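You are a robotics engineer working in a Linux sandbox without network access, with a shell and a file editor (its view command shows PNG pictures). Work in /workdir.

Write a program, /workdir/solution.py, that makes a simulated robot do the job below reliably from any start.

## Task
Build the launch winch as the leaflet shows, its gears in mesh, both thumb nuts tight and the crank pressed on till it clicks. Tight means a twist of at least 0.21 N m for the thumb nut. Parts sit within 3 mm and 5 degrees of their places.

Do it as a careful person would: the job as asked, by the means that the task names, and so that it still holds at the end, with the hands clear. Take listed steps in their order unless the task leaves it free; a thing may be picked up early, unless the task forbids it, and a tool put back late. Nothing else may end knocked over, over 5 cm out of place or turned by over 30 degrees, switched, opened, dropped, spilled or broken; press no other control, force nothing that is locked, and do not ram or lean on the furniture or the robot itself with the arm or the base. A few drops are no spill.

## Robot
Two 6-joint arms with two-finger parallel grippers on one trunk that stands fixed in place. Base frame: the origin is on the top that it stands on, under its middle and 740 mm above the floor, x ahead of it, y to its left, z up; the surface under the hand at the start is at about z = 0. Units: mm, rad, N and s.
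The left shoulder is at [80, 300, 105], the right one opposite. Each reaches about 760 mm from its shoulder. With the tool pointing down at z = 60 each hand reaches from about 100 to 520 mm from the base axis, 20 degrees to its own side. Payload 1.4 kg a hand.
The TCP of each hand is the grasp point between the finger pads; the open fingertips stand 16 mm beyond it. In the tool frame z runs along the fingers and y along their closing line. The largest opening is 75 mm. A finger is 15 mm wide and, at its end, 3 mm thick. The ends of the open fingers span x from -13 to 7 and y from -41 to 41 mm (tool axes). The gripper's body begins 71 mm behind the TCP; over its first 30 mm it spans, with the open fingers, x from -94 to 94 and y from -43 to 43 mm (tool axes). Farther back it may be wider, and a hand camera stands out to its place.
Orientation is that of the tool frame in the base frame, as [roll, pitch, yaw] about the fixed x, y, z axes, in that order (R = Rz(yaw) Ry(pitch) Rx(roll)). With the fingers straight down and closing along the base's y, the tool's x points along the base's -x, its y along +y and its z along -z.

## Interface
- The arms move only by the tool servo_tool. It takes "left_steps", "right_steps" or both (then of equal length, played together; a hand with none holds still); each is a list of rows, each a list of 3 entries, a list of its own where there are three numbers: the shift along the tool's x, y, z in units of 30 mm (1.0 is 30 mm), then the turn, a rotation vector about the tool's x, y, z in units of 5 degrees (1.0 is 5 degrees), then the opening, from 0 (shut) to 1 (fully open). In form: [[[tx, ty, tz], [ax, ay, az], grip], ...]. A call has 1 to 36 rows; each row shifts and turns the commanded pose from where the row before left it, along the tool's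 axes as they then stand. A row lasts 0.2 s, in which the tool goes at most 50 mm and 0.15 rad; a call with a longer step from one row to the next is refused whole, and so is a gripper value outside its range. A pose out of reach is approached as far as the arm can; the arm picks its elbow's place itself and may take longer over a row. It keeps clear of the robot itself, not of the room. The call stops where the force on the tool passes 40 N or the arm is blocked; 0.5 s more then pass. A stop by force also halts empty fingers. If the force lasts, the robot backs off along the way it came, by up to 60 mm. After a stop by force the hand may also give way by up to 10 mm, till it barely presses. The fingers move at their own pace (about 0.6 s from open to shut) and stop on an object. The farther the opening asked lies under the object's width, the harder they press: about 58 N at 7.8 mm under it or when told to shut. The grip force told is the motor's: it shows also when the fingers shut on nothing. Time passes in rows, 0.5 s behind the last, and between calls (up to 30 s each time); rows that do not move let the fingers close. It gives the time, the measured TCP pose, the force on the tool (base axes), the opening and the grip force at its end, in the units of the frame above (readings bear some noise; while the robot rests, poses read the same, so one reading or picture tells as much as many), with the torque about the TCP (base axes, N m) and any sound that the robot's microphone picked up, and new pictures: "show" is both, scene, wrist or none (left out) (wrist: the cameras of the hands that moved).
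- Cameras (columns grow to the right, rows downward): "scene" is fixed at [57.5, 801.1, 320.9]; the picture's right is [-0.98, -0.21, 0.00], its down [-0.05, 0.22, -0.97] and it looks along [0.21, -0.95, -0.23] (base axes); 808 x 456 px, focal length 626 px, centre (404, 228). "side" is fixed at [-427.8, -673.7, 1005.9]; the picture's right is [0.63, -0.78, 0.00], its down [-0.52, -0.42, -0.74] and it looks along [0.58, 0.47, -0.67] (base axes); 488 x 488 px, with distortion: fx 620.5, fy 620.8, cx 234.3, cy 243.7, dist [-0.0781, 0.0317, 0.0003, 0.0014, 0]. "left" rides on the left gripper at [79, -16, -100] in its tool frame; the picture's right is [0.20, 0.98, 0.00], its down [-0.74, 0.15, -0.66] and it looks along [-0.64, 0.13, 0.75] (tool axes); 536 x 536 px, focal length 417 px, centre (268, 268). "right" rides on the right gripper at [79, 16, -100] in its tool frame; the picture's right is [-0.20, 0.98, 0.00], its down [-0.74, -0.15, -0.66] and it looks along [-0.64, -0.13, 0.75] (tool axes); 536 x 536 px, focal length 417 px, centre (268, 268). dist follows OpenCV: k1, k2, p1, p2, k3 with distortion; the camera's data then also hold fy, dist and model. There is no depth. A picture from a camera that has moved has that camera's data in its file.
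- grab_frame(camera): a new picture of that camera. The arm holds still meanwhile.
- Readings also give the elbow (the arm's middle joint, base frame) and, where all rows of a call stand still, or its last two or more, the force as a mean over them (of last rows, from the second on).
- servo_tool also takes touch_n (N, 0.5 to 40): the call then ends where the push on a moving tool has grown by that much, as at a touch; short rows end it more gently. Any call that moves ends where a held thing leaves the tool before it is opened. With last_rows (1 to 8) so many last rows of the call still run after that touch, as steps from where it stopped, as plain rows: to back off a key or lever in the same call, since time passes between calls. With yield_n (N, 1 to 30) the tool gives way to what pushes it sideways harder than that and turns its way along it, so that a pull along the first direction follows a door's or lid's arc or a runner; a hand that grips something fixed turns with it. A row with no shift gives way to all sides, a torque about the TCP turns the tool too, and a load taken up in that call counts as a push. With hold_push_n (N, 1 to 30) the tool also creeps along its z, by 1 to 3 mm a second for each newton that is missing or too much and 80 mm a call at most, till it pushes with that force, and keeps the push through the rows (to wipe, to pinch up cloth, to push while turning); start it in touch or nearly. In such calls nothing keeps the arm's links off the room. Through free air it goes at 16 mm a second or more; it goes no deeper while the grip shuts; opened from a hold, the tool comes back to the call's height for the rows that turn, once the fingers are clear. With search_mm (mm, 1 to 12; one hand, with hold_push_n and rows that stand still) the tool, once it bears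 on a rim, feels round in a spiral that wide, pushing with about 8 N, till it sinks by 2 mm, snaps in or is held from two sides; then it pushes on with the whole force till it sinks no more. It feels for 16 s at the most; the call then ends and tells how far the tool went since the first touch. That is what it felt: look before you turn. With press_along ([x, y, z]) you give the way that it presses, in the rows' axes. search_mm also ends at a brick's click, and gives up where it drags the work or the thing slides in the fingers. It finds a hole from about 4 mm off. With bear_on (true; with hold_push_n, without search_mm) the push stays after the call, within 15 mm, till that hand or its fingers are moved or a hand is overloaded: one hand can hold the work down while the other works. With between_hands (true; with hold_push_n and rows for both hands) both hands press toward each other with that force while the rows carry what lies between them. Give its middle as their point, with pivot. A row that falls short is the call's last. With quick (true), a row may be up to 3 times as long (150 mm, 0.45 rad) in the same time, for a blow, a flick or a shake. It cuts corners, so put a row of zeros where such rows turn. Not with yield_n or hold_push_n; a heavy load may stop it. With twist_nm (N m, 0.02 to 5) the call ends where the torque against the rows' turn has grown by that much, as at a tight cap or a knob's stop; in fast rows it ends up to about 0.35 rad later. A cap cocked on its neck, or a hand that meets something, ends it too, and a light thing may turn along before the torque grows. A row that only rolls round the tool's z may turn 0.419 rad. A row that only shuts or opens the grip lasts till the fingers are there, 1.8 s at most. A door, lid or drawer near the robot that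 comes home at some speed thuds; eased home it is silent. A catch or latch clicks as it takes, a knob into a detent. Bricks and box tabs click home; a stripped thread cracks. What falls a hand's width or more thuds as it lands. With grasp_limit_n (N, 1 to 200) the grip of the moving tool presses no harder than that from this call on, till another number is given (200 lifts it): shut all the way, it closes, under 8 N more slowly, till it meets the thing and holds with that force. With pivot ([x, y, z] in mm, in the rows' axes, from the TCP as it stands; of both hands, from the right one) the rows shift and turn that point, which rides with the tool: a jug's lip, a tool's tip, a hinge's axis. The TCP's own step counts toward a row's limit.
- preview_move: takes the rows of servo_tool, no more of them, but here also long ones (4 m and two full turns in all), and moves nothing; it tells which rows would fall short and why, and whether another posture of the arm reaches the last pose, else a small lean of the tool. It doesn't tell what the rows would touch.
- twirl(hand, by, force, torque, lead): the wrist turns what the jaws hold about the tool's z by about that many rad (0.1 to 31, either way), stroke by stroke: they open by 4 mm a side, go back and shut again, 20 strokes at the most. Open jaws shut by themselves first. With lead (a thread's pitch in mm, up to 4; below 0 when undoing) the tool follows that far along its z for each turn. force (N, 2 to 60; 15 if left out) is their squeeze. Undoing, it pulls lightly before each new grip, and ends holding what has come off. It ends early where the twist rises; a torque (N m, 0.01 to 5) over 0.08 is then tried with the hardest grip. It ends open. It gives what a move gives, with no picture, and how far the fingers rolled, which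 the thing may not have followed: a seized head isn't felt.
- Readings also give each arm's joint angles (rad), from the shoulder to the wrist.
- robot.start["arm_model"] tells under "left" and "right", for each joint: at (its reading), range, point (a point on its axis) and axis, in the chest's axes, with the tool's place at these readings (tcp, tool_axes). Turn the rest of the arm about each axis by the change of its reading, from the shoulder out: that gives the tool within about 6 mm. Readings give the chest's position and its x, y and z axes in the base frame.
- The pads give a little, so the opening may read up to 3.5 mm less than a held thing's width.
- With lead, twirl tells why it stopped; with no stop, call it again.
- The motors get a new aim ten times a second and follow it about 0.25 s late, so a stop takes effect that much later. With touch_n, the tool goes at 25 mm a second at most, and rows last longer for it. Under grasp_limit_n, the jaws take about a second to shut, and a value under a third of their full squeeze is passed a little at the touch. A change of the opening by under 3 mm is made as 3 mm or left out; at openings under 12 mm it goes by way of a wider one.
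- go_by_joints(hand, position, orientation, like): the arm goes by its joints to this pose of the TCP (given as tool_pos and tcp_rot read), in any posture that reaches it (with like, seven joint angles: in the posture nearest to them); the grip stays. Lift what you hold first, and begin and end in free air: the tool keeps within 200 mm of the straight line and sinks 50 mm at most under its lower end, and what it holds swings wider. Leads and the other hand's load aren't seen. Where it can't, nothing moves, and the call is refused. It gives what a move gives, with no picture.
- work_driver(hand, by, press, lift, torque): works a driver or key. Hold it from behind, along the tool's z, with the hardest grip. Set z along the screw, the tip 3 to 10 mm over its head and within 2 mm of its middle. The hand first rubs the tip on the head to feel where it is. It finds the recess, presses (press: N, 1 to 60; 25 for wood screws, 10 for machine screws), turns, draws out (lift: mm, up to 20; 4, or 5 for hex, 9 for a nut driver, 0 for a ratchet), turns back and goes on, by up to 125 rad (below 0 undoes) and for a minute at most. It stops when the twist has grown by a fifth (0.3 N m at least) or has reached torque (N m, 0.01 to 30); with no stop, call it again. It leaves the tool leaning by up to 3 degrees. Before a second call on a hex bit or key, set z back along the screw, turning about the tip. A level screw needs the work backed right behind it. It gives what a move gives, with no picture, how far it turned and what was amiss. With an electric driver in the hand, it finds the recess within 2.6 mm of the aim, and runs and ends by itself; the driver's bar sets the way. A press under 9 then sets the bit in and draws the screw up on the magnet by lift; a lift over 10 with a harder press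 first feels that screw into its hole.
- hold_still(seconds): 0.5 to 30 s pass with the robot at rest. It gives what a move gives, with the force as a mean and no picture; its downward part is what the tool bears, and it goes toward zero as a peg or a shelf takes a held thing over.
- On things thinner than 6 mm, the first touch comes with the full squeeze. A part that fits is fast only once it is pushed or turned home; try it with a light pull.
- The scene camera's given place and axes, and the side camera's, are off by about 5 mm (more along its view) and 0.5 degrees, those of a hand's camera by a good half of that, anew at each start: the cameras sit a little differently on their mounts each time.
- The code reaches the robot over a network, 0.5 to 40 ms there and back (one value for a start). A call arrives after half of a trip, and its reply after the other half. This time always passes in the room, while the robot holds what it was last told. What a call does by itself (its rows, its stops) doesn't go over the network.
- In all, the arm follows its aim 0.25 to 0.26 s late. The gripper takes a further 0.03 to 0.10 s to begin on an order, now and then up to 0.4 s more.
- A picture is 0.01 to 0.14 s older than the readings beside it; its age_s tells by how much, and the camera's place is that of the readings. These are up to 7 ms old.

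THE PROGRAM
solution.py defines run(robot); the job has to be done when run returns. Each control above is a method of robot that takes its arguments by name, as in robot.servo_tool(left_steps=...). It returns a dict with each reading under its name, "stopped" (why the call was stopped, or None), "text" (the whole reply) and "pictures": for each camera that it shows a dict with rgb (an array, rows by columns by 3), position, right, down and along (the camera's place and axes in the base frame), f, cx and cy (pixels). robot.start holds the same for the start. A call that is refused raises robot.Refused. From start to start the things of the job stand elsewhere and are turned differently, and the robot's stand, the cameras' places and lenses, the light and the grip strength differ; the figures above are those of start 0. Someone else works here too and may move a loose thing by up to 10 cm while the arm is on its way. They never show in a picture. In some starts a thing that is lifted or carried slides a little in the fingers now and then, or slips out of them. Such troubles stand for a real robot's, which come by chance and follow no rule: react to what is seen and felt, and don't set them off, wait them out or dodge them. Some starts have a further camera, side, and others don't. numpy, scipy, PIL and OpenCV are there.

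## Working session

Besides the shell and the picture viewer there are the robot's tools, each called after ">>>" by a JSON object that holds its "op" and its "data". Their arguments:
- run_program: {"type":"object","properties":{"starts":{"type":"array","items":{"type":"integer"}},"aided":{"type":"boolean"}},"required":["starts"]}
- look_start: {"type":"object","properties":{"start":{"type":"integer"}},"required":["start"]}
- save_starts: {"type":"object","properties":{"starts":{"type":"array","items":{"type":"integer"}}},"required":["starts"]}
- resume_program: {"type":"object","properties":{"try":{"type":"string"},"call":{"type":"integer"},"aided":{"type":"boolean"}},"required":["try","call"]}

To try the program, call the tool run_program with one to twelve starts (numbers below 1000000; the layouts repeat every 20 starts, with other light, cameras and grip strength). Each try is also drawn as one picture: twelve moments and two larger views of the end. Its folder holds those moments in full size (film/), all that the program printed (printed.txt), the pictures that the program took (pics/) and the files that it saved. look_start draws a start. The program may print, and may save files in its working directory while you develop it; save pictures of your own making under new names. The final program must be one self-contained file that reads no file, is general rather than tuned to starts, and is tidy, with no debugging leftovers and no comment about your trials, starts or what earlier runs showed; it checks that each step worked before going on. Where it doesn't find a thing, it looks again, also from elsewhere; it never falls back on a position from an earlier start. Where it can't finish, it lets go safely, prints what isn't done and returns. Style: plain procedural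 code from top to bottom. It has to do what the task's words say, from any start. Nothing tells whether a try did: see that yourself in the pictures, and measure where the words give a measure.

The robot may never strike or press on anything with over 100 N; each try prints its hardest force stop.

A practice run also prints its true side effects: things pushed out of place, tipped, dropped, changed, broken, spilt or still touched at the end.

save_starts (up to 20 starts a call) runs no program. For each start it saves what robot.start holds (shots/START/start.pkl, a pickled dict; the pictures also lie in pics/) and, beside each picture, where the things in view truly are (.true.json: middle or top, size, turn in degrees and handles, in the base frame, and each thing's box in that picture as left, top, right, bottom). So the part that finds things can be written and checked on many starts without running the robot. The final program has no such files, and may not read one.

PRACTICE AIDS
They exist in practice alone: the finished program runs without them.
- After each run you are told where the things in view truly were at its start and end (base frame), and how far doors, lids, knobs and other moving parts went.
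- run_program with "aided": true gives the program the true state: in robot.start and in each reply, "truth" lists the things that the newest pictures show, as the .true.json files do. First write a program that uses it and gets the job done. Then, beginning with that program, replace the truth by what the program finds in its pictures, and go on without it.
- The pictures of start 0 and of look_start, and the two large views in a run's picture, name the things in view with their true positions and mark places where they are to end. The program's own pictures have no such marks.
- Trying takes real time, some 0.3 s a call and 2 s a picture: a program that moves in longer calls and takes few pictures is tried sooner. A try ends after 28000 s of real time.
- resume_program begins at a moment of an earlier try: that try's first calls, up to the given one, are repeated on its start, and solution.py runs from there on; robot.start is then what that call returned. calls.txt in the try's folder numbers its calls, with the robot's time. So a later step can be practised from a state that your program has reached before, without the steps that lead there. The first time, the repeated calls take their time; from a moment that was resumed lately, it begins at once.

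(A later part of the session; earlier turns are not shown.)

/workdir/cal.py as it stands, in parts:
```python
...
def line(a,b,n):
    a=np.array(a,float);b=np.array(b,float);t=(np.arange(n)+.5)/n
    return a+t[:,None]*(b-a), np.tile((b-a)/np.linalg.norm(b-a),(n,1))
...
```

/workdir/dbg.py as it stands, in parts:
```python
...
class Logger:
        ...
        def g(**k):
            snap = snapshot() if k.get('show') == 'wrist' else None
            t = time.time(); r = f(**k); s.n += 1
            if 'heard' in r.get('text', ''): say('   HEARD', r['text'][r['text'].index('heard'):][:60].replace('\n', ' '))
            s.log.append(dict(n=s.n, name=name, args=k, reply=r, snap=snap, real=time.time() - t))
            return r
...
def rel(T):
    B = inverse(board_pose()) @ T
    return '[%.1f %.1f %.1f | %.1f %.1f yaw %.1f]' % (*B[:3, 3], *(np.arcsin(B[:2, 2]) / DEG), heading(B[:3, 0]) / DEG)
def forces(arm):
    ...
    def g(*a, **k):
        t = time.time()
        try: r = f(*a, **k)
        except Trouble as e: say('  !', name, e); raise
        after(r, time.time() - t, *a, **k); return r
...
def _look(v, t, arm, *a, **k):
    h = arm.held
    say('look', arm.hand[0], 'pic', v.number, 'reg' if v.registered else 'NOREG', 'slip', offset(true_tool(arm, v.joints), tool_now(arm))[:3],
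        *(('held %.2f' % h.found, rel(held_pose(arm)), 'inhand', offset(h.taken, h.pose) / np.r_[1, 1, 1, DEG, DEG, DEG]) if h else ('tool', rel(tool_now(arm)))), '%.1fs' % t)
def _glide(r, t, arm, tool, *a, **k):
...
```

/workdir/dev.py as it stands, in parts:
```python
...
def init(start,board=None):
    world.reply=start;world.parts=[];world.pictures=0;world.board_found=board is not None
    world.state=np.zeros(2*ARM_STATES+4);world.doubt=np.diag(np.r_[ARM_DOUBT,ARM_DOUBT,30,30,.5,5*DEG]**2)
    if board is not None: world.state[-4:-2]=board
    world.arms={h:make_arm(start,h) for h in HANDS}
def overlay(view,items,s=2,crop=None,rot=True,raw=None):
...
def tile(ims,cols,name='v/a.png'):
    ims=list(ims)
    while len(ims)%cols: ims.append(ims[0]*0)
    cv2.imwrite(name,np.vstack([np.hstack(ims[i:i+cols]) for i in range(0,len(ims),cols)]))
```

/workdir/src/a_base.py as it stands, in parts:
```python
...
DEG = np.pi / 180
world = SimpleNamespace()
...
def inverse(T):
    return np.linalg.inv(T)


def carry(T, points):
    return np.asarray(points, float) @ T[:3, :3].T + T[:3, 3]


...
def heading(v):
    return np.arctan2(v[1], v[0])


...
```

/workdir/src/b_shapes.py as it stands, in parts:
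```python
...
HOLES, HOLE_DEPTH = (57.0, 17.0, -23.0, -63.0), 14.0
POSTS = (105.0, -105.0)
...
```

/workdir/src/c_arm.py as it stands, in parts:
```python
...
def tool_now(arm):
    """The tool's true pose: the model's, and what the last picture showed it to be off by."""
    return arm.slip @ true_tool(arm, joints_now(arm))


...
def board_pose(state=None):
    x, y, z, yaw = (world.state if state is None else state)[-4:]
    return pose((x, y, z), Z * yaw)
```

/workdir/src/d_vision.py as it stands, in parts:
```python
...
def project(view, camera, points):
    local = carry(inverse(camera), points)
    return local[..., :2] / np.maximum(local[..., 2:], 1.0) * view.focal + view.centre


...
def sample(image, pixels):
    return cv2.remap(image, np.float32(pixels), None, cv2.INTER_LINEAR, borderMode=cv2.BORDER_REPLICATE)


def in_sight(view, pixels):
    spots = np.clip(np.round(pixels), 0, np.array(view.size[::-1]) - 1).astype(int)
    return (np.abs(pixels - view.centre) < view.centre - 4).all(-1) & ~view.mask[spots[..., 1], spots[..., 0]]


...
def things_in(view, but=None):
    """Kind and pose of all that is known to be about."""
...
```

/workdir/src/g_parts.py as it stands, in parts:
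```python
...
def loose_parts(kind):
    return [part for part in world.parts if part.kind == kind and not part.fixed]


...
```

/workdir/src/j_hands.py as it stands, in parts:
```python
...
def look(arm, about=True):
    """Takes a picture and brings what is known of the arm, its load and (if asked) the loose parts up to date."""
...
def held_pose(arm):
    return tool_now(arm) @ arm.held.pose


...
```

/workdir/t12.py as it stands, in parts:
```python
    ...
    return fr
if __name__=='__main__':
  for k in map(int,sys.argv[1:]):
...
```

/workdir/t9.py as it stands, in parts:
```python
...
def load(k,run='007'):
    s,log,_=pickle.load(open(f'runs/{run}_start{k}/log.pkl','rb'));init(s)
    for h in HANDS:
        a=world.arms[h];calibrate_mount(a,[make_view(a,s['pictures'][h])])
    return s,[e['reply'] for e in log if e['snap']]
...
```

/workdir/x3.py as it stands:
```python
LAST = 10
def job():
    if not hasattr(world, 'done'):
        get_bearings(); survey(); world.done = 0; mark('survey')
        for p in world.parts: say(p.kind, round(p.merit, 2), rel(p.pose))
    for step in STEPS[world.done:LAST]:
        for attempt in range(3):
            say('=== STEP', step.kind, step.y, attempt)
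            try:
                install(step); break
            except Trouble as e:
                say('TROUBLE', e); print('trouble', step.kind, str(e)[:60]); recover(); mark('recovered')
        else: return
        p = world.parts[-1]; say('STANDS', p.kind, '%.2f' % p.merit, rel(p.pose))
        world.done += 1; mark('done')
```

```bash
cd /workdir; grep -n "STEP\|TROUBLE\|STANDS\|HEARD" runs/009_start1/trace.txt | cut -c1-150; echo; awk '/STEP axle -63/,0' runs/009_start0/trace.txt | cut -c1-190 | head -30
```

```text
49:#35 === STEP axle 17.0 0
82:#61 STANDS axle 0.95 [0.1 17.1 12.7 | 0.3 0.1 yaw 15.2]
84:#61 === STEP axle -23.0 0
116:#86 STANDS axle 0.91 [-0.0 -23.1 12.7 | 0.3 0.1 yaw -30.3]
118:#86 === STEP axle -63.0 0
151:#112 STANDS axle 0.93 [-0.0 -63.0 12.6 | 0.3 0.1 yaw -0.4]
153:#112 === STEP pinion 57.0 0
186:#138 STANDS pinion 0.90 [-0.1 57.0 13.1 | -0.2 0.1 yaw -0.6]
188:#138 === STEP short spacer -23.0 0
193:#140 TROUBLE the short spacer is not where it was
195:#141 === STEP short spacer -23.0 1
270:#209 STANDS short spacer 0.94 [0.4 -23.0 26.9 | 0.1 -0.9 yaw -164.7]
272:#209 === STEP tall spacer -63.0 0
309:#239 STANDS tall spacer 0.93 [0.2 -63.3 26.8 | 0.1 -0.7 yaw 45.8]
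311:#239 === STEP blue gear 17.0 0
345:#266 STANDS blue gear 0.95 [0.2 16.6 27.2 | -0.4 0.1 yaw -0.7]
347:#266 === STEP green gear -23.0 0
363:#277 TROUBLE the arm was stopped: stopped in row 6 (right hand): the held thing left the tool; the commanded pose is now the measured one
366:#278 === STEP green gear -23.0 1
413:#318 STANDS green gear 0.93 [0.4 -23.1 35.7 | -0.3 0.1 yaw 12.5]
415:#318 === STEP drum -63.0 0
449:#345 STANDS drum 0.85 [0.4 -62.8 44.4 | 0.3 0.1 yaw 32.5]
451:#345 === STEP bridge 0 0
484:#371 STANDS bridge 0.80 [0.2 -0.3 73.8 | -0.7 0.7 yaw 0.1]

#113 === STEP axle -63.0 0
#113 plan axle [-59.8 250.3 8.9 | 0.1 0.2 yaw 0.4] left cost 2.0 lean 16 0.2s
#114 follow l [-60.2 251.7 105.7 | 7.9 -13.9 yaw 120.4] miss 4.4 F[-0.6 -0.4  0. ] w39.5
#115 look l pic 46 reg slip [-0.94 -0.34 -0.07] tool [-59.3 251.7 110.0 | 8.5 -14.0 yaw 121.1] 2.9s
#115 plan axle [-59.9 250.1 8.8 | 0.1 -0.0 yaw 0.1] left cost 2.0 lean 16 0.2s
#116   glide err [-2.37  0.58 -0.64] 0.5deg  F[0.3 0.5 0.6] w23.5
#117   feel 4 9  err [-0.75 -0.16  0.55] 0.5deg  F[ 1.  -0.2  0.3] w23.5
#118   feel 4 9  err [-0.65 -0.28 -0.75] 0.3deg  F[0.4 0.4 0. ] w23.5
#119   feel 4 9  err [ 0.55 -0.6   0.44] 0.3deg  F[-0.6  0.4  0.1] w23.5
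#120   opening 0 F[ 0.5 -1.3  5.3] w8.8
#121 look l pic 47 reg slip [-0.75 -0.27 -0.02] held 0.90 [-58.5 248.2 13.5 | -3.3 6.0 yaw 0.5] inhand [ 0.  0. -0.  0. -0. -0.] 3.1s
#122   glide err [ 1.86 -1.78 -2.04] 0.5deg [-56.2 246.3 29.5 | -3.7 6.3 yaw 0.3] F[-0.7 -0.4 -1. ] w8.8
#123   glide err [ 0.23  1.06 -0.11] 0.1deg [-55.9 247.3 51.4 | -3.7 6.3 yaw 0.4] F[-0.2 -0.2 -1.7] w8.8
#123 MARK pick_up clock 254
#123   ! bring the axle cannot be set down as it is held
#123 TROUBLE the axle cannot be set down as it is held
#124 MARK recovered clock 256
#124 === STEP axle -63.0 1
#124   ! bring the axle cannot be set down as it is held
#124 TROUBLE the axle cannot be set down as it is held
#124 MARK recovered clock 256
#124 === STEP axle -63.0 2
#124   ! bring the axle cannot be set down as it is held
#124 TROUBLE the axle cannot be set down as it is held
#124 MARK recovered clock 256
```

```bash
cd /workdir; awk '/STEP green/,0' runs/009_start12/trace.txt | cut -c1-200 | sed 's/slip \[[^]]*\]//; s/  */ /g'
```

```text
#290 === STEP green gear -23.0 0
#290 plan green gear [35.6 273.9 8.4 | -0.0 0.0 yaw -73.0] left cost 2.8 lean 16 0.6s
#291 follow r [-78.3 -436.6 184.9 | 7.5 -9.3 yaw 128.7] miss 2.4 F[-0.3 0.6 -1.2] w23.1
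#292 follow l [33.8 272.9 83.6 | 14.0 7.6 yaw -151.3] miss 3.1 F[ 0.1 -0.7 1. ] w45.5
#293 look l pic 108 reg tool [32.0 272.1 84.6 | 14.0 7.3 yaw -151.9] 2.2s
#293 plan green gear [36.1 274.5 7.5 | -0.1 -0.1 yaw -33.8] left cost 2.1 lean 16 0.3s
#294 glide err [-0.15 -0.15 0.73] 0.2deg F[ 0. -1. 1.4] w29.7
#295 feel 4 9 err [0.3 0.33 0.65] 0.2deg F[ 0.6 -0.2 0.8] w29.7
#296 feel 4 9 err [-0.47 -0.66 -0.42] 0.1deg F[-0.3 0.1 0.3] w29.7
#297 feel 4 9 err [ 0.57 0.43 -0.11] 0.2deg F[0.7 0. 1. ] w29.7
#298 opening 0 F[ 0.1 -0.1 8.7] w14.0
#299 look l pic 109 reg held 0.92 [35.9 274.6 8.2 | -0.1 -0.2 yaw -36.1] inhand [-0.39 -0.24 0.15 -0.19 0.25 -2.19] 2.2s
#300 glide err [ 0.83 -0.41 -3.26] 0.1deg [36.8 274.2 22.9 | -0.2 -0.1 yaw -36.2] F[ 0.4 0.1 -0.5] w14.0
#301 glide err [ 0.25 0.04 -0.36] 0.0deg [37.0 274.3 44.5 | -0.2 -0.1 yaw -36.2] F[ 0.6 0.2 -1.2] w14.0
#301 MARK pick_up clock 472
#302 follow l [-0.8 -22.2 141.5 | 9.7 -13.1 yaw 127.2] miss 3.7 F[ 1.8 -1.7 0.1] w14.0
#303 look l pic 110 reg held 0.91 [1.1 -19.3 104.2 | 0.3 -1.5 yaw -116.5] inhand [-0.28 -0.18 0. -0.35 0.38 -2.01] 2.0s
#303 MARK bring clock 477
#304 feel 4 8 err [0.88 0.73 0.12] 0.8deg [0.9 -22.1 96.7 | -0.1 -0.3 yaw -116.2] F[ 1.8 -1.7 0.5] w14.0
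#305 look l pic 111 reg held 0.91 [1.6 -22.0 96.9 | -0.2 -0.3 yaw -116.3] inhand [-0.29 -0.25 0.04 -0.36 0.34 -2.05] 1.7s
#306 feel 4 8 err [0.37 0.38 0.89] 0.5deg [0.5 -22.7 91.5 | -0.2 0.1 yaw -116.0] F[ 0.5 -1.3 0.4] w14.0
#307 look l pic 112 reg held 0.94 [0.5 -23.0 91.5 | -0.1 0.2 yaw -115.9] inhand [-0.3 -0.23 0.01 -0.36 0.31 -2.1 ] 1.6s
#308 feel 4 8 err [-0.69 0.2 -0.82] 0.2deg [-0.6 -22.9 86.3 | -0.0 0.3 yaw -115.7] F[ 0. -0.2 -0.3] w14.0
#309 look l pic 113 reg held 0.92 [-0.5 -23.2 86.4 | -0.1 0.4 yaw -115.8] inhand [-0.25 -0.22 0.03 -0.25 0.23 -2.22] 1.8s
#310 feel 1.5 7 err [-0.22 -0.48 0.05] 0.2deg [-0.8 -23.6 76.7 | 0.0 0.3 yaw -115.7] F[ 1.6 -3.1 -0.1] w14.0
#310 MARK engage clock 487
#311 feel 4 12 err [-0.2 -0.54 1.04] 0.2deg [-1.0 -24.1 47.6 | -0.0 0.1 yaw -115.7] F[ 2.2 -1.3 0.5] w14.0
#312 feel 1.5 7 err [-0.26 0.17 2.22] 0.3deg [-1.1 -24.0 34.8 | -0.2 0.3 yaw -115.8] F[ 1.9 -0.9 5.6] w14.0
#313 look l pic 114 reg held 0.92 [-0.4 -24.0 35.3 | -0.2 0.3 yaw -115.7] inhand [-0.28 -0.37 0.12 -0.35 0.23 -2.29] 2.3s
#314 glide err [ 0.39 -0.09 -1.21] 0.1deg [0.1 -24.2 35.6 | -0.3 0.4 yaw -115.7] F[ 0.3 3. -1.5] w14.0
#314 MARK slide_home clock 494
#315 opening 23.0 F[ 1.1 -2.2 0.6] w23.1
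#316 glide err [ 2.18 -2.52 2.51] 0.8deg F[-1.9 2.4 -1.9] w23.1
#317 look l pic 115 reg tool [-0.4 -27.4 126.9 | 10.8 -14.2 yaw 129.5] 1.1s
#317 STANDS green gear 0.88 [-0.2 -23.4 35.9 | 0.0 0.0 yaw -115.4]
#317 MARK done clock 498
#317 === STEP drum -63.0 0
#318 follow l [-4.7 -36.5 139.9 | 9.4 -17.5 yaw 118.7] miss 1.9 F[ 0.9 -1.6 1.1] w74.9
#319 look l pic 116 reg tool [-3.5 -35.6 138.1 | 9.5 -17.3 yaw 119.6] 1.9s
#319 plan drum [90.0 -204.9 6.9 | 0.1 -0.1 yaw 2.7] right cost 2.0 lean 8 0.3s
#320 follow l [-55.7 546.0 184.9 | 7.9 9.0 yaw -131.3] miss 6.6 F[-0.4 -0.4 0.6] w74.9
#321 follow r [89.1 -204.5 79.4 | 6.8 -4.1 yaw 148.7] miss 3.3 F[-0.6 -0.4 0.4] w68.6
#322 look r pic 117 reg tool [87.1 -203.6 80.9 | 6.7 -3.5 yaw 149.3] 1.1s
#322 plan drum [90.3 -202.7 6.7 | -0.0 0.0 yaw 2.9] right cost 1.3 lean 8 0.0s
#323 glide err [ 0.27 -0.25 0.02] 0.1deg F[-0.5 0.4 -0.3] w52.8
#324 feel 4 9 err [-0.95 1.3 1.43] 0.1deg F[-0.4 0.6 1.2] w52.8
#325 feel 4 9 err [ 0.24 0.5 -0.17] 0.2deg F[-0.1 0.3 0.7] w52.8
#326 feel 4 9 err [0.38 0.3 0.13] 0.2deg F[-0.1 -0.6 0.7] w52.8
#327 opening 0 F[-1.8 0. 1.7] w36.8
#328 look r pic 118 reg held 0.90 [90.5 -202.9 7.2 | -0.1 0.2 yaw 2.7] inhand [-0.13 -0.27 0.64 -0.13 0.09 -0.08] 2.0s
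#329 glide err [ 0.58 0.1 -4.31] 0.0deg [91.1 -202.8 20.9 | -0.1 0.2 yaw 2.7] F[-0.1 -0.2 -1.1] w36.8
#330 glide err [ 0.52 -0.02 -0.6 ] 0.1deg [91.6 -202.9 42.3 | -0.1 0.1 yaw 2.6] F[ 0.6 -0.1 -1. ] w36.8
#330 MARK pick_up clock 521
#331 follow r [-0.3 -63.8 138.6 | 0.4 8.0 yaw -94.2] miss 3.8 F[1.6 1.6 0.9] w36.8
#332 look r pic 119 reg held 0.83 [-2.2 -65.5 108.6 | -0.1 1.0 yaw 119.5] inhand [-0.17 -0.17 0.76 -0.13 0.1 -0.16] 1.5s
#332 MARK bring clock 527
#333 feel 4 8 err [1.35 0.08 0.87] 1.3deg [1.4 -62.8 97.5 | -0.2 -0.2 yaw 115.0] F[ 0. -0.3 0. ] w36.8
#334 look r pic 120 reg held 0.82 [0.7 -61.8 97.5 | -0.0 -0.5 yaw 115.3] inhand [-0.03 -0.22 0.68 -0.16 -0.03 -0.05] 1.5s
#335 feel 4 8 err [-0.75 0.93 0.91] 0.4deg [-0.8 -61.8 91.5 | 0.2 -0.4 yaw 113.7] F[ 0.8 0.2 -0.6] w36.8
#336 look r pic 121 reg held 0.84 [-0.9 -62.0 91.6 | 0.2 -0.3 yaw 113.7] inhand [-0.12 -0.16 0.73 -0.11 0.06 -0.04] 1.4s
#337 feel 4 8 err [-0.01 1.16 -1.06] 0.2deg [-0.2 -61.4 86.0 | 0.1 -0.3 yaw 113.7] F[ 0.2 -0.8 0.1] w36.8
#338 look r pic 122 reg held 0.81 [-0.3 -61.2 86.0 | 0.2 -0.4 yaw 113.9] inhand [-0.02 -0.13 0.71 -0.09 -0.07 0.08] 1.4s
#339 feel 4 8 err [-0.03 0.25 -0.31] 0.3deg [-0.1 -62.3 85.8 | 0.1 -0.1 yaw 113.4] F[-0.2 -0.9 -0.9] w36.8
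#340 look r pic 123 reg held 0.82 [-0.1 -62.6 85.8 | 0.1 -0.1 yaw 113.2] inhand [-0.04 -0.13 0.72 -0.09 -0.06 0.06] 1.5s
#341 feel 1.5 7 err [-0.37 -0.07 0.49] 0.1deg [-0.4 -62.6 77.1 | -0.0 -0.1 yaw 113.2] F[1.5 0.4 0.1] w36.8
#341 MARK engage clock 539
#342 feel 4 12 err [ 0.63 -0.42 -0.03] 0.2deg [0.1 -63.1 55.6 | 0.0 0.0 yaw 113.1] F[ 0.4 0.2 -0.2] w36.8
#343 feel 1.5 7 TOUCH(stopped in row 12 (right hand): the force on the tool change) err [-0.47 0.45 2.29] 0.1deg [-0.3 -62.6 43.9 | 0.0 -0.1 yaw 113.1] F[-0.9 -0.3 4. ] w36.8
#344 look r pic 124 reg held 0.84 [-0.2 -62.4 43.9 | -0.0 -0.3 yaw 113.1] inhand [ 0.05 -0.13 0.75 -0.16 -0.17 0.1 ] 2.5s
#345 glide err [-0.01 0.2 -1.2 ] 0.0deg [-0.2 -62.2 44.2 | -0.0 -0.3 yaw 113.1] F[ 0.4 -0.5 -0.8] w36.8
#345 MARK slide_home clock 546
#346 opening 45.2 F[-0.1 -0.4 -0.8] w44.8
#347 glide err [ 0.5 0.51 -0.61] 0.1deg F[-0.9 -0.1 -0.3] w44.8
#348 look r pic 125 reg tool [0.4 -62.7 124.7 | 1.6 7.9 yaw -101.3] 1.0s
#348 STANDS drum 0.86 [-0.0 -62.9 44.3 | 0.2 -0.1 yaw 112.8]
#348 MARK done clock 550
#348 === STEP bridge 0 0
#348 plan bridge [123.8 0.0 18.2 | 0.0 -0.0 yaw -0.2] right cost 2.7 lean 16 0.3s
#349 follow r [123.8 -2.2 69.9 | 0.0 16.0 yaw -90.2] miss 3.7 F[-1.6 -0.8 0.3] w55.6
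#350 look r pic 126 reg tool [121.7 -4.8 71.5 | 0.1 15.4 yaw -90.7] 1.3s
#350 plan bridge [123.3 -2.0 18.7 | -0.1 -0.0 yaw 0.0] right cost 1.9 lean 16 0.1s
#351 glide err [1.73 0.82 1.64] 0.1deg F[0.4 0. 0.2] w39.5
#352 feel 4 9 err [-1. -0.4 -0.63] 0.1deg F[-0.2 0.2 0.5] w39.5
#353 feel 4 9 err [-0.82 0.64 -0.98] 0.2deg F[1.3 0.9 0. ] w39.5
#354 feel 4 9 err [0.31 0.14 0.86] 0.3deg F[-1.3 -0.7 0.4] w39.5
#355 opening 0 F[-1. -0.5 -0.6] w25.2
#356 look r pic 127 reg held 0.71 [123.8 -1.8 18.7 | -0.4 0.1 yaw -0.0] inhand [-0.12 0.11 -0.26 -0.15 -0.14 -0.11] 2.1s
#357 glide err [ 2.07 1. -3.4 ] 0.1deg [125.8 -0.8 33.3 | -0.5 0.0 yaw -0.0] F[ 0.1 -0.2 -0.6] w25.2
#358 glide err [ 0.4 0.67 -0.11] 0.1deg [126.1 -0.2 55.2 | -0.5 0.0 yaw 0.0] F[ 0.5 0.4 -0.9] w25.2
#358 MARK pick_up clock 564
#359 follow r [0.2 -2.2 133.4 | -0.2 16.3 yaw -89.9] miss 3.0 F[2. 0.8 0. ] w24.8
#360 look r pic 128 reg held 0.45 [-0.8 -0.1 121.3 | 0.7 -0.1 yaw 1.2] inhand [-0.57 1.06 -2.02 0.12 0.01 0.37] 1.6s
#360 MARK bring clock 567
#361 feel 4 8 err [-1.09 -0.96 -0.71] 0.2deg [-1.2 -0.9 109.9 | 0.2 0.0 yaw 0.1] F[ 1.2 0.9 -0.2] w24.8
#362 look r pic 129 reg held 0.65 [-0.9 -1.9 109.4 | 0.2 0.6 yaw -0.1] inhand [-0.4 0.12 -2.51 -0.42 0.03 0.2 ] 1.6s
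#363 feel 4 8 err [ 0.37 -1.06 0. ] 0.5deg [0.4 -1.2 104.6 | -0.2 0.4 yaw -0.2] F[ 0.6 0.3 -0.7] w24.8
#364 look r pic 130 reg held 0.68 [0.2 -0.9 104.3 | -0.4 0.3 yaw -0.2] inhand [-0.42 0.07 -2.47 -0.43 0.02 0.19] 1.6s
#365 feel 4 8 err [ 0.67 -0.22 2.25] 0.3deg [0.8 -0.5 103.3 | -0.4 0.2 yaw -0.2] F[-0.5 0.5 -0.2] w24.8
#366 look r pic 131 reg held 0.68 [0.7 -0.4 103.4 | -0.3 0.1 yaw -0.2] inhand [-0.43 0.07 -2.45 -0.42 0.06 0.2 ] 1.8s
#367 feel 4 8 err [-0.49 0.07 -0.13] 0.2deg [-0.3 -0.0 100.0 | -0.2 0.2 yaw -0.1] F[ 0.7 0.7 -0.7] w24.8
#368 look r pic 132 reg held 0.67 [0.4 -0.3 100.1 | -0.4 0.2 yaw -0.2] inhand [-0.42 0.08 -2.46 -0.42 0.03 0.21] 1.6s
#369 feel 1.5 7 err [ 0.19 -0.9 0.66] 0.1deg [0.5 -1.2 91.3 | -0.4 0.2 yaw -0.3] F[ 0.7 -0.2 3.3] w24.8
#369 MARK engage clock 579
#370 feel 4 12 err [-0.67 0.02 0.36] 0.1deg [-0.1 -1.2 84.0 | -0.4 0.2 yaw -0.2] F[ 0.6 -0.3 -0.3] w24.8
#371 feel 1.5 7 TOUCH(stopped in row 11 (right hand): the force on the tool change) err [-0.23 -0.28 3.57] 0.0deg [-0.4 -1.4 73.2 | -0.4 0.2 yaw -0.2] F[-0.3 -1. 2.3] w24.8
#372 look r pic 133 reg held 0.66 [-0.5 -1.6 73.6 | -0.5 0.4 yaw -0.2] inhand [-0.3 -0.5 -2.07 -0.66 -0.08 0.2 ] 3.0s
#373 glide err [ 0.21 -0.1 -1.2 ] 0.0deg [-0.3 -1.7 73.9 | -0.5 0.4 yaw -0.2] F[-1.3 -0.5 -0.8] w24.8
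#373 MARK slide_home clock 585
#374 opening 33.0 F[ 0.3 -1. -1. ] w32.9
#375 glide err [1.19 1.43 0.6 ] 0.1deg F[-1. 0.1 -0.7] w32.9
#376 look r pic 134 reg tool [0.9 -2.5 131.2 | 0.6 16.5 yaw -90.2] 1.1s
#376 STANDS bridge 0.77 [-0.4 -0.5 73.3 | -0.8 1.2 yaw -0.2]
#376 MARK done clock 589
```

```bash
cd /workdir; cat > vw.py <<'P'
# vw.py RUN call[,call...] [crop] : re-run look() offline on logged pictures and draw overlays into v/a.png
from dev import *
import sys
class Stub:
    def __init__(s,r): s.r=r
    def servo_tool(s,**k): return s.r
_logs={}
def getlog(run):
    if run not in _logs: _logs[run]=pickle.load(open(f'/workdir/runs/{run}/log.pkl','rb'))
    return _logs[run]
def restore(run,n):
    e=next(e for e in getlog(run)[1] if e['n']>=n and e['snap'])
    vars(world).update(pickle.loads(e['snap']));world.reply=e['reply'];world.robot=Stub(e['reply'])
    return world.arms[list(e['reply']['pictures'])[0]],e
def at_mark(run,n):
    _,log,marks=getlog(run);vars(world).update(pickle.loads(marks[n][1]));world.reply=[e for e in log if e['n']<=n][-1]['reply']
def rel(T):
    B = inverse(board_pose()) @ T
    return '[%.1f %.1f %.1f | %.1f %.1f yaw %.1f]' % (*B[:3, 3], *(np.arcsin(B[:2, 2]) / DEG), heading(B[:3, 0]) / DEG)
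def show(run,n,crop=0,about=True,s=None,draw=True):
    arm,e=restore(run,n);v=look(arm,about and not arm.held)
    items=things_in(v) if draw else []
    if arm.held: print(e['n'],'held %.2f'%arm.held.found,rel(held_pose(arm)))
    else: print(e['n'],v.registered,[(p.kind,round(p.merit,2),rel(p.pose)) for p in world.parts if p.view==v.number])
    im=overlay(v,items,s or (2 if crop else 1),(tool_now(arm)[:3,3]+tool_now(arm)[:3,2]*(15 if arm.held else 40),crop) if crop else None)
    cv2.putText(im,str(e['n']),(5,20),0,.7,(255,255,255),2);return im
if __name__=='__main__':
    crop=int(sys.argv[3]) if len(sys.argv)>3 else 0
    ns=[int(n) for n in sys.argv[2].split(',')]
    tile([show(sys.argv[1],n,crop,draw=len(sys.argv)<5) for n in ns],min(len(ns),3))
P
export OMP_NUM_THREADS=1; python3 - <<'P'
from vw import *
tile([show('009_start0',121,520),show('009_start12',356,0,s=1)[8:528,8:528],show('009_start12',360,0,s=1)[8:528,8:528],show('009_start0',121,520,draw=False),show('009_start12',368,0,s=1)[8:528,8:528],show('009_start12',376,0,s=1)[8:528,8:528]],3)
P
```

```text
121 held 0.90 [-58.5 248.2 13.5 | -3.3 6.0 yaw 0.5]
356 held 0.71 [123.8 -1.8 18.7 | -0.4 0.1 yaw -0.0]
360 held 0.45 [-0.8 -0.1 121.3 | 0.7 -0.1 yaw 1.2]
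121 held 0.90 [-58.5 248.2 13.5 | -3.3 6.0 yaw 0.5]
368 held 0.67 [0.4 -0.3 100.1 | -0.4 0.2 yaw -0.2]
376 True [('crank', np.float64(0.85), '[88.4 178.4 21.8 | -33.3 -56.5 yaw -32.6]'), ('nut', np.float64(0.9), '[167.3 54.7 8.5 | 0.0 -0.0 yaw 0.2]')]
```

View /workdir/v/a.png

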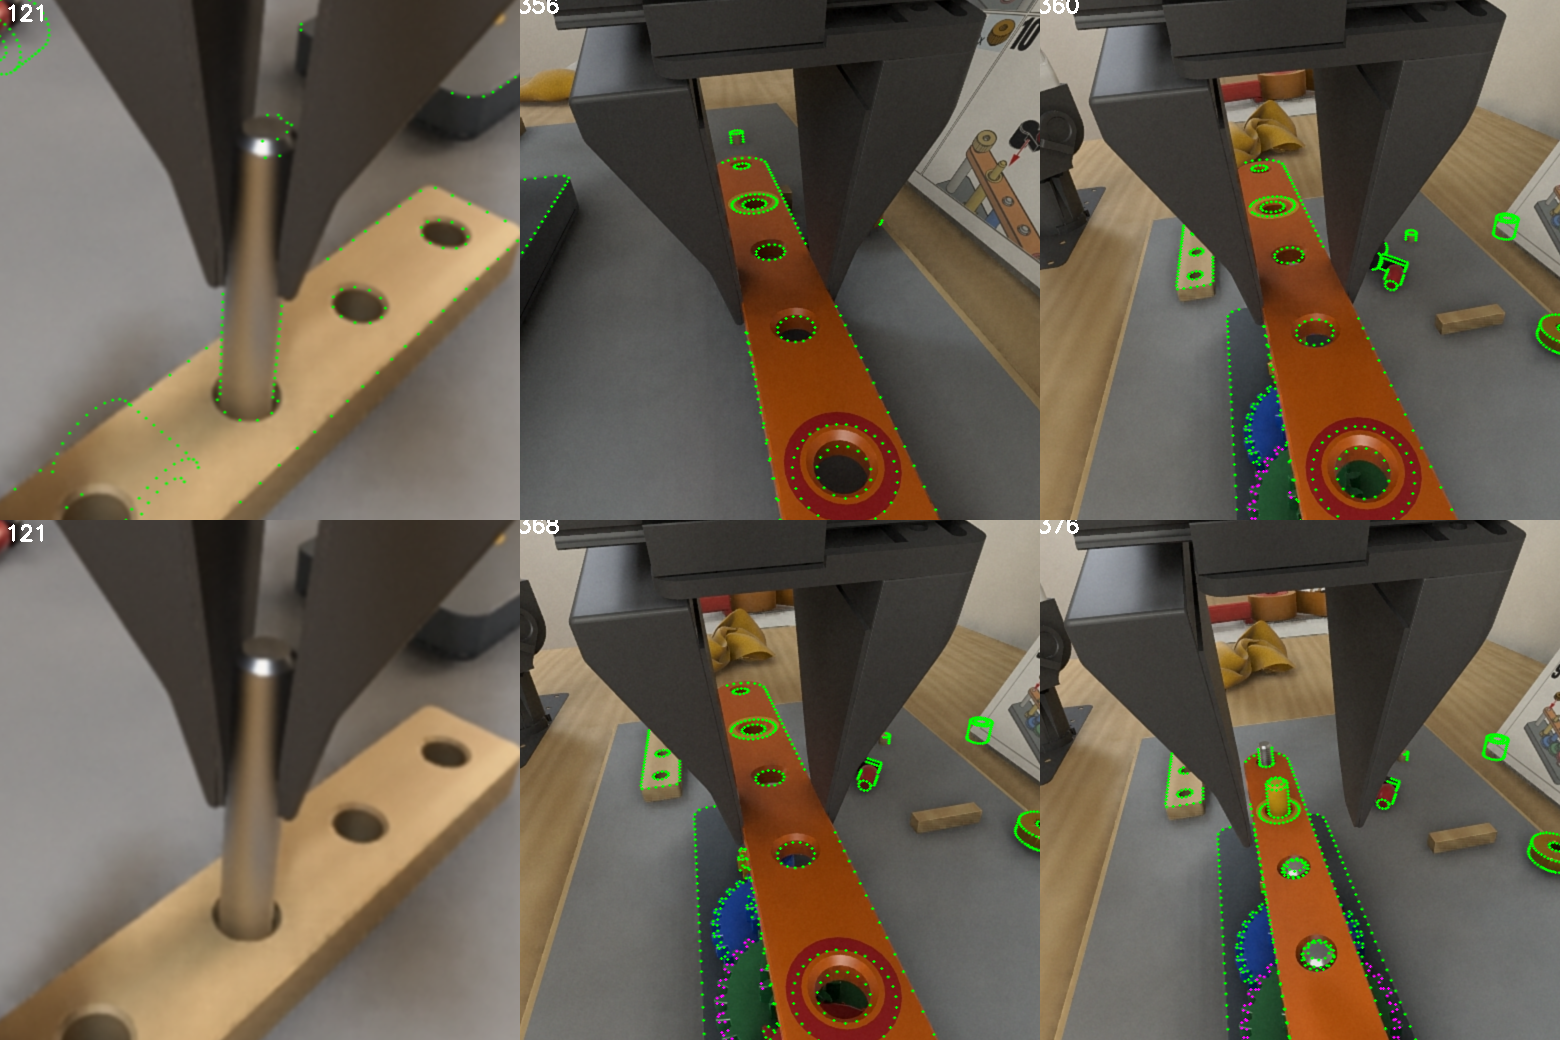

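```bash
cd /workdir; export OMP_NUM_THREADS=1; python3 - <<'P'
from vw import *
ims=[]
for run,n in (('009_start12',350),('009_start12',356),('009_start1',347)):
    arm,e=restore(run,n);v=look(arm,not arm.held)
    T=held_pose(arm) if arm.held else loose_parts('bridge')[0].pose
    print(e['n'],rel(T))
    y,x=np.meshgrid(np.arange(-122,122,1/6.),np.arange(-16,16,1/6.))
    im=sample(v.tones,project(v,v.camera,carry(T,np.dstack([x,y,np.full(x.shape,8.0)]))))**2-4
    im=np.uint8(np.clip(im*1.4,0,255))[:,:,::-1].copy()
    for k in range(-120,121,10): cv2.line(im,(int((k+122)*6),0),(int((k+122)*6),8),(255,255,255))
    ims.append(im)
    for hy in (*HOLES,*POSTS):
        a=np.r_[np.arange(-25,26,5),np.arange(155,206,5)]*DEG;r=np.arange(2,13.6,.1)
        P=np.stack([np.outer(np.cos(a),r),hy+np.outer(np.sin(a),r),np.full((len(a),len(r)),8.)],-1)
        px=project(v,v.camera,carry(T,P))
        if not in_sight(v,px).all():continue
        pr=sample(v.tones,px);g=np.linalg.norm(pr[:,2:]-pr[:,:-2],axis=2)
        for gg in (g[:11].mean(0),g[11:].mean(0)):
            print('  ',hy,[(round(float(r[i+1]),1),round(float(gg[i]),2)) for i in range(1,len(gg)-1) if gg[i]>gg[i-1] and gg[i]>=gg[i+1] and gg[i]>.12])
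cv2.imwrite('v/a.png',np.vstack(ims))
P
```

```text
350 [123.3 -2.0 18.7 | -0.1 -0.0 yaw 0.0]
   57.0 [(3.1, 0.16), (3.6, 0.24), (5.0, 1.41), (5.8, 0.29), (6.4, 0.13), (7.7, 0.47), (8.1, 0.37), (10.0, 0.19), (11.0, 0.49), (11.8, 0.3), (13.2, 1.06)]
   57.0 [(2.2, 0.16), (2.9, 0.17), (4.1, 0.28), (4.5, 0.23), (5.4, 1.54), (7.1, 0.41), (7.3, 0.4), (7.7, 0.44), (10.6, 0.4), (11.3, 0.4)]
   17.0 [(2.7, 0.14), (4.2, 0.42), (5.1, 1.86), (6.3, 0.12), (7.0, 0.14), (13.1, 0.91)]
   17.0 [(2.5, 0.13), (2.7, 0.14), (3.5, 0.24), (4.5, 0.41), (5.5, 1.84), (6.3, 0.49), (7.1, 0.43)]
   -23.0 [(2.8, 0.57), (3.1, 0.54), (3.4, 0.54), (5.1, 1.25), (6.0, 0.22), (6.4, 0.14), (13.1, 0.94)]
   -23.0 [(3.5, 0.19), (5.4, 1.52), (6.2, 0.64), (6.7, 0.53), (7.1, 0.48), (13.1, 0.63)]
   105.0 [(3.9, 0.91), (6.0, 0.12), (13.1, 0.39), (13.3, 0.38)]
   105.0 [(2.4, 0.23), (3.0, 0.27), (3.4, 0.46), (4.2, 1.17), (5.8, 0.19), (12.6, 0.38), (13.3, 0.51)]
356 [123.8 -1.8 18.7 | -0.4 0.1 yaw -0.0]
   -63.0 [(3.1, 0.62), (3.5, 0.57), (4.8, 1.1), (5.0, 1.1), (6.2, 0.34), (7.2, 0.69), (7.5, 0.71), (7.8, 0.65), (8.2, 0.62), (9.4, 0.13), (10.5, 0.67), (10.9, 0.67), (11.3, 0.57), (12.9, 0.94)]
   -63.0 [(2.3, 0.13), (2.8, 0.13), (3.0, 0.12), (3.3, 0.17), (3.9, 0.15), (5.4, 1.39), (6.1, 0.79), (6.6, 0.57), (7.1, 0.88), (8.2, 0.56), (9.1, 0.14), (9.3, 0.14), (10.4, 0.69), (10.6, 0.69), (11.0, 0.67), (11.2, 0.56), (13.2, 1.11)]
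347 [123.3 0.4 18.0 | -0.1 0.1 yaw 0.2]
   57.0 [(3.9, 0.15), (5.1, 1.38), (6.7, 0.25), (7.7, 0.58), (8.1, 0.46), (11.1, 0.59), (13.2, 1.13)]
   57.0 [(3.0, 0.16), (3.8, 0.25), (4.0, 0.25), (5.3, 1.39), (6.9, 0.78), (7.6, 0.56), (11.0, 0.54)]
   17.0 [(2.9, 0.29), (3.7, 0.21), (4.3, 0.32), (5.1, 1.48), (6.5, 0.16), (13.1, 1.04)]
   17.0 [(2.3, 0.14), (3.2, 0.17), (5.3, 1.75), (6.2, 0.48), (6.9, 0.7)]
   -23.0 [(3.2, 0.61), (3.4, 0.61), (3.8, 0.65), (4.1, 0.64), (4.5, 0.84), (5.1, 1.87), (13.2, 1.0)]
   -23.0 [(5.4, 1.82), (6.9, 1.03), (13.1, 0.77)]
   105.0 [(4.0, 1.4), (5.4, 0.22), (5.9, 0.17), (12.9, 0.45), (13.2, 0.47)]
   105.0 [(2.2, 0.2), (2.7, 0.18), (4.1, 1.13), (5.6, 0.7), (12.5, 0.44), (12.9, 0.49)]
```

View /workdir/v/a.png

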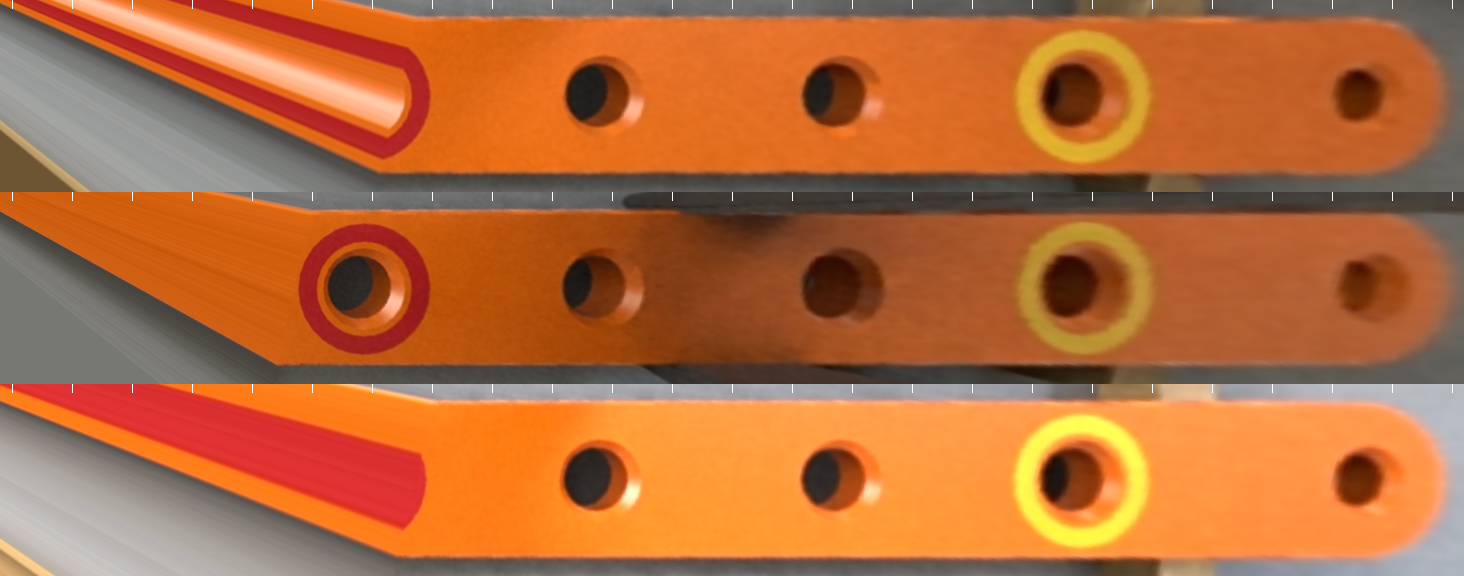

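```bash
cd /workdir; cat > tr <<'P'
#!/bin/bash
# tr RUN from to : compact trace lines between call numbers
awk -v a=$2 -v b=$3 '{n=substr($1,2)+0; if (substr($1,1,1)!="#" || (n>=a && n<=b)) print}' runs/$1/trace.txt | grep -v MARK | sed 's/slip \[[^]]*\]//; s/  */ /g; s/\[ /[/g; s/ [0-9.]*s$//; s/TOUCH([^)]*)[^)]*)/TOUCH/; s/ inhand.*//' | cut -c1-${4:-150}
P
chmod +x tr; ./tr 009_start1 35 35 | head -14; ./tr 009_start1 138 209 | grep -v "glide\|opening" ; ./tr 009_start1 274 296 | grep -v "glide\|opening\|feel"
```

```text
#35 look r pic 17 reg tool [123.7 -259.4 174.6 | 14.0 -3.7 yaw -164.1]
#35 crank 0.87 [164.4 123.7 22.0 | 59.1 30.8 yaw 121.3]
#35 nut 0.87 [-23.3 168.6 9.8 | 5.4 5.5 yaw 61.7]
#35 axle 0.83 [-60.2 178.0 8.5 | 0.2 0.0 yaw 0.1]
#35 axle 0.92 [-60.0 214.2 8.6 | 0.1 0.0 yaw 0.0]
#35 axle 0.86 [-60.2 250.3 8.7 | 0.5 0.2 yaw -0.0]
#35 bridge 0.92 [123.1 0.5 18.4 | -0.1 0.0 yaw -0.1]
#35 drum 0.94 [94.3 -171.4 7.6 | -0.1 0.1 yaw -0.9]
#35 green gear 0.93 [34.8 294.7 8.9 | 0.1 -0.1 yaw 20.6]
#35 blue gear 0.93 [77.5 -307.5 9.0 | 0.1 0.2 yaw 39.7]
#35 short spacer 0.91 [-50.3 -210.1 8.9 | -0.0 0.0 yaw -2.1]
#35 tall spacer 0.92 [-19.6 -283.7 7.9 | 0.0 0.0 yaw -0.4]
#35 pinion 0.92 [-259.7 292.4 -1.0 | -0.0 -0.0 yaw 1.2]
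#35 === STEP axle 17.0 0
#138 look r pic 49 reg tool [-0.3 57.2 105.2 | 8.4 -0.1 yaw 179.1]
#138 STANDS pinion 0.90 [-0.1 57.0 13.1 | -0.2 0.1 yaw -0.6]
#138 === STEP short spacer -23.0 0
#138 plan short spacer [-50.3 -210.1 8.9 | -0.0 0.0 yaw -2.1] right cost 2.0 lean 8
#139 follow r [-51.9 -210.1 65.8 | 8.0 0.0 yaw -179.9] miss 4.5 F[0.1 0.1 0.3] w47.9
#140 look r pic 50 reg tool [-56.0 -209.3 66.9 | 7.1 -0.5 yaw 179.3]
#140 ! pick_up the short spacer is not where it was
#140 TROUBLE the short spacer is not where it was
#141 === STEP short spacer -23.0 1
#142 follow r [23.3 -228.0 209.9 | 14.1 -5.0 yaw 55.6] miss 2.7 F[-1.6 0.9 -0.8] w74.9
#143 look r pic 51 reg tool [22.5 -226.4 211.0 | 14.2 -4.7 yaw 57.0]
#144 follow r [39.1 -138.9 209.9 | 15.0 0.0 yaw 75.6] miss 1.2 F[0.3 -0.3 0.6] w74.9
#145 look r pic 52 reg tool [39.0 -137.0 210.5 | 14.8 0.7 yaw 75.6]
#145 plan short spacer [-80.3 -106.8 8.2 | -0.0 -0.0 yaw -0.2] right cost 2.7 lean -0
#146 follow r [-80.3 -106.8 65.2 | 0.0 0.0 yaw 75.2] miss 2.8 F[0.5 -0.2 0.5] w47.9
#147 look r pic 53 reg tool [-80.8 -105.2 67.5 | -0.2 0.7 yaw 75.4]
#147 plan short spacer [-80.2 -107.3 8.2 | 0.0 0.0 yaw -0.8] right cost 2.7 lean -0
#149 feel 4 9 err [1.64 0.95 -0.91] 0.2deg F[0.3 -0.3 0. ] w31.5
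#150 feel 4 9 err [0.23 -1.21 1.31] 0.8deg F[-0.3 0.5 0.1] w31.5
#151 feel 4 9 err [-0.42 0.74 -0.79] 0.1deg F[-0.6 -0.5 1. ] w31.5
#152 feel 4 9 err [-0.15 -0.04 -0.68] 0.1deg F[0.1 0.8 0.9] w31.5
#154 look r pic 54 reg held 0.97 [-79.9 -107.1 8.8 | -0.0 0.4 yaw -0.7]
#157 follow r [-0.4 -22.8 122.4 | 0.1 -0.5 yaw -89.2] miss 2.0 F[-1.9 -1.2 -1.5] w16.0
#158 look r pic 55 reg held 0.72 [-2.4 -25.0 109.5 | 0.1 3.2 yaw -166.3]
#159 feel 4 8 err [-0.91 -3.55 0.64] 1.3deg [-1.0 -26.8 97.3 | 0.3 1.3 yaw -166.1] F[0.8 1.2 1.2] w16.0
#160 look r pic 56 reg held 0.69 [-1.1 -27.0 97.2 | 0.3 1.6 yaw -165.9]
#161 feel 4 8 err [-0.29 0.41 -0.39] 0.2deg [-0.3 -22.5 90.2 | -0.1 -0.2 yaw -165.9] F[0.4 0.3 0.2] w16.0
#162 look r pic 57 reg held 0.66 [-0.1 -22.6 90.1 | -0.1 -0.1 yaw -165.9]
#163 feel 4 8 err [0.5 -0.21 0.6 ] 0.2deg [0.5 -23.1 87.7 | -0.2 -0.1 yaw -165.8] F[1.6 0.4 0.9] w16.0
#164 look r pic 58 reg held 0.62 [0.6 -23.0 87.6 | -0.2 -0.3 yaw -165.8]
#165 feel 1.5 7 TOUCH err [-0.48 -0.1 9.86] 0.3deg [0.1 -23.2 86.5 | -0.2 0.0 yaw -165.6] F[-1.5 -0.2 1.9] w16.0
#167 look r pic 59 reg held 0.66 [2.4 -22.4 96.0 | -0.5 -0.3 yaw -165.8]
#168 feel 4 8 err [0.8 1.13 0.56] 0.4deg [0.9 -21.9 97.2 | -0.3 -0.1 yaw -165.5] F[0.1 0.4 -0.4] w15.6
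#169 look r pic 60 reg held 0.66 [1.4 -22.4 97.4 | -0.4 -0.1 yaw -165.7]
#170 feel 4 8 err [-2.72 -2.22 1.46] 0.7deg [-2.8 -25.3 92.1 | 0.6 0.2 yaw -165.6] F[0.3 0.7 1.1] w15.6
#171 look r pic 61 reg held 0.66 [-3.3 -24.6 91.8 | 0.8 0.1 yaw -165.5]
#172 feel 4 8 err [0.28 1.24 0.56] 0.3deg [-0.6 -22.1 87.7 | 0.4 -0.2 yaw -165.4] F[-0.8 0.8 1.2] w15.6
#173 look r pic 62 reg held 0.66 [-0.5 -22.6 87.7 | 0.4 -0.0 yaw -165.6]
#174 feel 1.5 7 TOUCH err [-0.1 -2.39 9.99] 0.5deg [-0.6 -25.1 86.6 | 0.3 0.5 yaw -165.7] F[0.7 1.5 2.3] w15.6
#176 look r pic 63 reg held 0.72 [1.8 -22.4 96.9 | -0.1 -0.0 yaw -165.4]
#177 feel 4 8 err [0.63 0.67 0.3 ] 0.1deg [1.8 -22.3 96.9 | -0.1 -0.0 yaw -165.4] F[1.5 0.5 0.1] w15.6
#178 look r pic 64 reg held 0.66 [1.8 -22.4 96.9 | -0.1 0.0 yaw -165.4]
#179 feel 4 8 err [-2.82 -1.62 -0.18] 0.6deg [-1.7 -24.7 90.4 | 0.5 0.4 yaw -165.6] F[1.3 0.7 0.7] w15.6
#180 look r pic 65 reg held 0.59 [-1.9 -24.8 90.2 | 0.5 0.4 yaw -165.5]
#181 feel 4 8 err [0.59 0.22 1.59] 0.2deg [1.0 -23.2 88.7 | 0.1 -0.1 yaw -165.6] F[0.1 -0.3 1.8] w15.6
#182 look r pic 66 reg held 0.72 [0.9 -22.7 88.9 | 0.1 -0.2 yaw -165.7]
#183 feel 1.5 7 TOUCH err [-0.01 -2.1 9.74] 0.4deg [0.9 -24.9 86.4 | 0.0 0.2 yaw -165.8] F[-0.8 -0.6 3.1] w15.6
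#185 look r pic 67 reg held 0.65 [2.8 -22.5 96.7 | -0.3 -0.1 yaw -165.6]
#186 feel 4 8 err [1.64 0.75 0.89] 0.7deg [1.2 -21.1 97.5 | -0.5 -0.2 yaw -165.3] F[1.1 0.8 0.6] w15.6
#187 look r pic 68 reg held 0.75 [1.0 -21.1 97.2 | -0.5 -0.1 yaw -165.1]
#188 feel 4 8 err [-3.06 -1.87 0.34] 0.7deg [-3.8 -23.9 91.0 | 0.6 0.4 yaw -165.3] F[0.9 0.7 0.1] w15.6
#189 look r pic 69 reg held 0.68 [-4.9 -23.6 90.3 | 0.9 0.1 yaw -165.1]
#190 feel 4 8 err [0.42 1.17 1.21] 0.4deg [-1.3 -21.1 88.3 | 0.2 -0.3 yaw -165.0] F[0.2 0.4 0.5] w15.6
#191 look r pic 70 reg held 0.69 [-1.3 -21.0 88.5 | 0.2 -0.4 yaw -165.2]
#192 feel 4 8 err [-0.7 0.73 0.48] 0.3deg [-1.5 -20.9 86.6 | 0.3 -0.3 yaw -165.2] F[0.7 -0.1 1.7] w15.6
#193 look r pic 71 reg held 0.82 [-1.5 -17.7 82.0 | 0.4 -5.3 yaw -165.1]
#194 feel 4 8 err [0.83 2.81 -1.95] 1.0deg [0.0 -17.8 83.6 | 0.0 -2.3 yaw -164.7] F[-2.4 -0.6 -1.4] w15.6
#195 look r pic 72 reg held 0.82 [0.4 -17.8 83.8 | -0.0 -2.1 yaw -164.6]
#196 feel 4 8 err [0.83 -0.02 0.4 ] 0.2deg [0.5 -20.9 85.5 | -0.2 -0.7 yaw -164.5] F[-1.5 -1.2 -1. ] w15.6
#197 look r pic 73 reg held 0.85 [0.4 -22.4 87.1 | -0.2 0.9 yaw -164.8]
#198 feel 4 8 err [-1.37 -1.68 -0.47] 0.9deg [-1.8 -23.9 84.6 | 0.1 1.1 yaw -165.0] F[1.5 1.1 0.9] w15.6
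#199 look r pic 74 reg held 0.79 [-2.3 -23.7 84.4 | 0.3 0.9 yaw -164.8]
#200 feel 4 8 err [0.13 -1.27 -0.64] 0.5deg [-0.9 -23.7 84.5 | 0.0 0.7 yaw -165.0] F[0.5 0.2 0.3] w15.6
#201 look r pic 75 reg held 0.82 [-1.1 -23.5 84.5 | 0.1 0.6 yaw -165.0]
#202 feel 1.5 7 err [-0.05 0.98 1.65] 0.3deg [-1.1 -22.5 78.2 | -0.1 0.4 yaw -164.9] F[0.8 0.4 0.6] w15.6
#203 feel 4 12 err [-0.23 -0.1 1.15] 0.2deg [-1.3 -22.6 38.8 | -0.2 0.4 yaw -165.0] F[0.4 -0.4 0.8] w15.6
#204 feel 1.5 7 TOUCH err [-0.2 0.16 3.66] 0.2deg [-1.5 -22.5 27.3 | 0.0 0.6 yaw -164.9] F[-1.3 -0.5 0.7] w15.6
#205 look r pic 76 reg held 0.70 [-0.2 -22.8 27.9 | -0.2 0.3 yaw -164.7]
#209 look r pic 77 reg tool [1.9 -20.1 99.9 | 0.7 -0.7 yaw -89.0]
#209 STANDS short spacer 0.94 [0.4 -23.0 26.9 | 0.1 -0.9 yaw -164.7]
#209 === STEP tall spacer -63.0 0
#209 plan tall spacer [-16.2 -274.3 8.8 | 0.0 0.0 yaw -0.6] right cost 2.6 lean 8
#274 look r pic 97 reg held 0.94 [32.9 294.8 7.2 | -0.2 -0.3 yaw 28.9]
#277 ! follow the arm was stopped: stopped in row 6 (right hand): the held thing left the tool; the commanded pose is now the measured one
#277 ! bring the arm was stopped: stopped in row 6 (right hand): the held thing left the tool; the commanded pose is now the measured one
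#277 TROUBLE the arm was stopped: stopped in row 6 (right hand): the held thing left the tool; the commanded pose is now the measured one
#278 === STEP green gear -23.0 1
#279 follow r [31.1 73.1 144.8 | 0.0 0.0 yaw -104.9] miss 3.9 F[1.4 2.1 1.3] w74.9
#280 look r pic 98 reg tool [30.3 77.4 144.3 | -0.1 0.6 yaw -105.3]
#280 plan green gear [57.0 226.2 7.9 | 0.0 -0.1 yaw 39.6] right cost 2.6 lean 16
#281 follow r [55.6 224.7 83.1 | 11.2 11.3 yaw -134.9] miss 7.8 F[0.1 -0.7 0.5] w46.0
#282 look r pic 99 reg tool [52.4 218.7 86.7 | 11.1 11.0 yaw -134.0]
#282 plan green gear [57.4 226.2 7.5 | -0.1 -0.1 yaw 39.7] right cost 1.9 lean 16
#289 look r pic 100 reg held 0.91 [58.1 226.8 8.4 | -0.2 -0.2 yaw 39.0]
#292 follow r [-1.3 -23.2 141.7 | 14.8 6.3 yaw -156.7] miss 5.3 F[0.2 1.2 0.5] w14.8
#293 look r pic 101 reg held 0.91 [-4.2 -25.0 108.9 | 0.2 0.4 yaw 16.7]
#295 look r pic 102 reg held 0.91 [-1.1 -22.2 97.5 | -0.0 -0.3 yaw 14.3]
```

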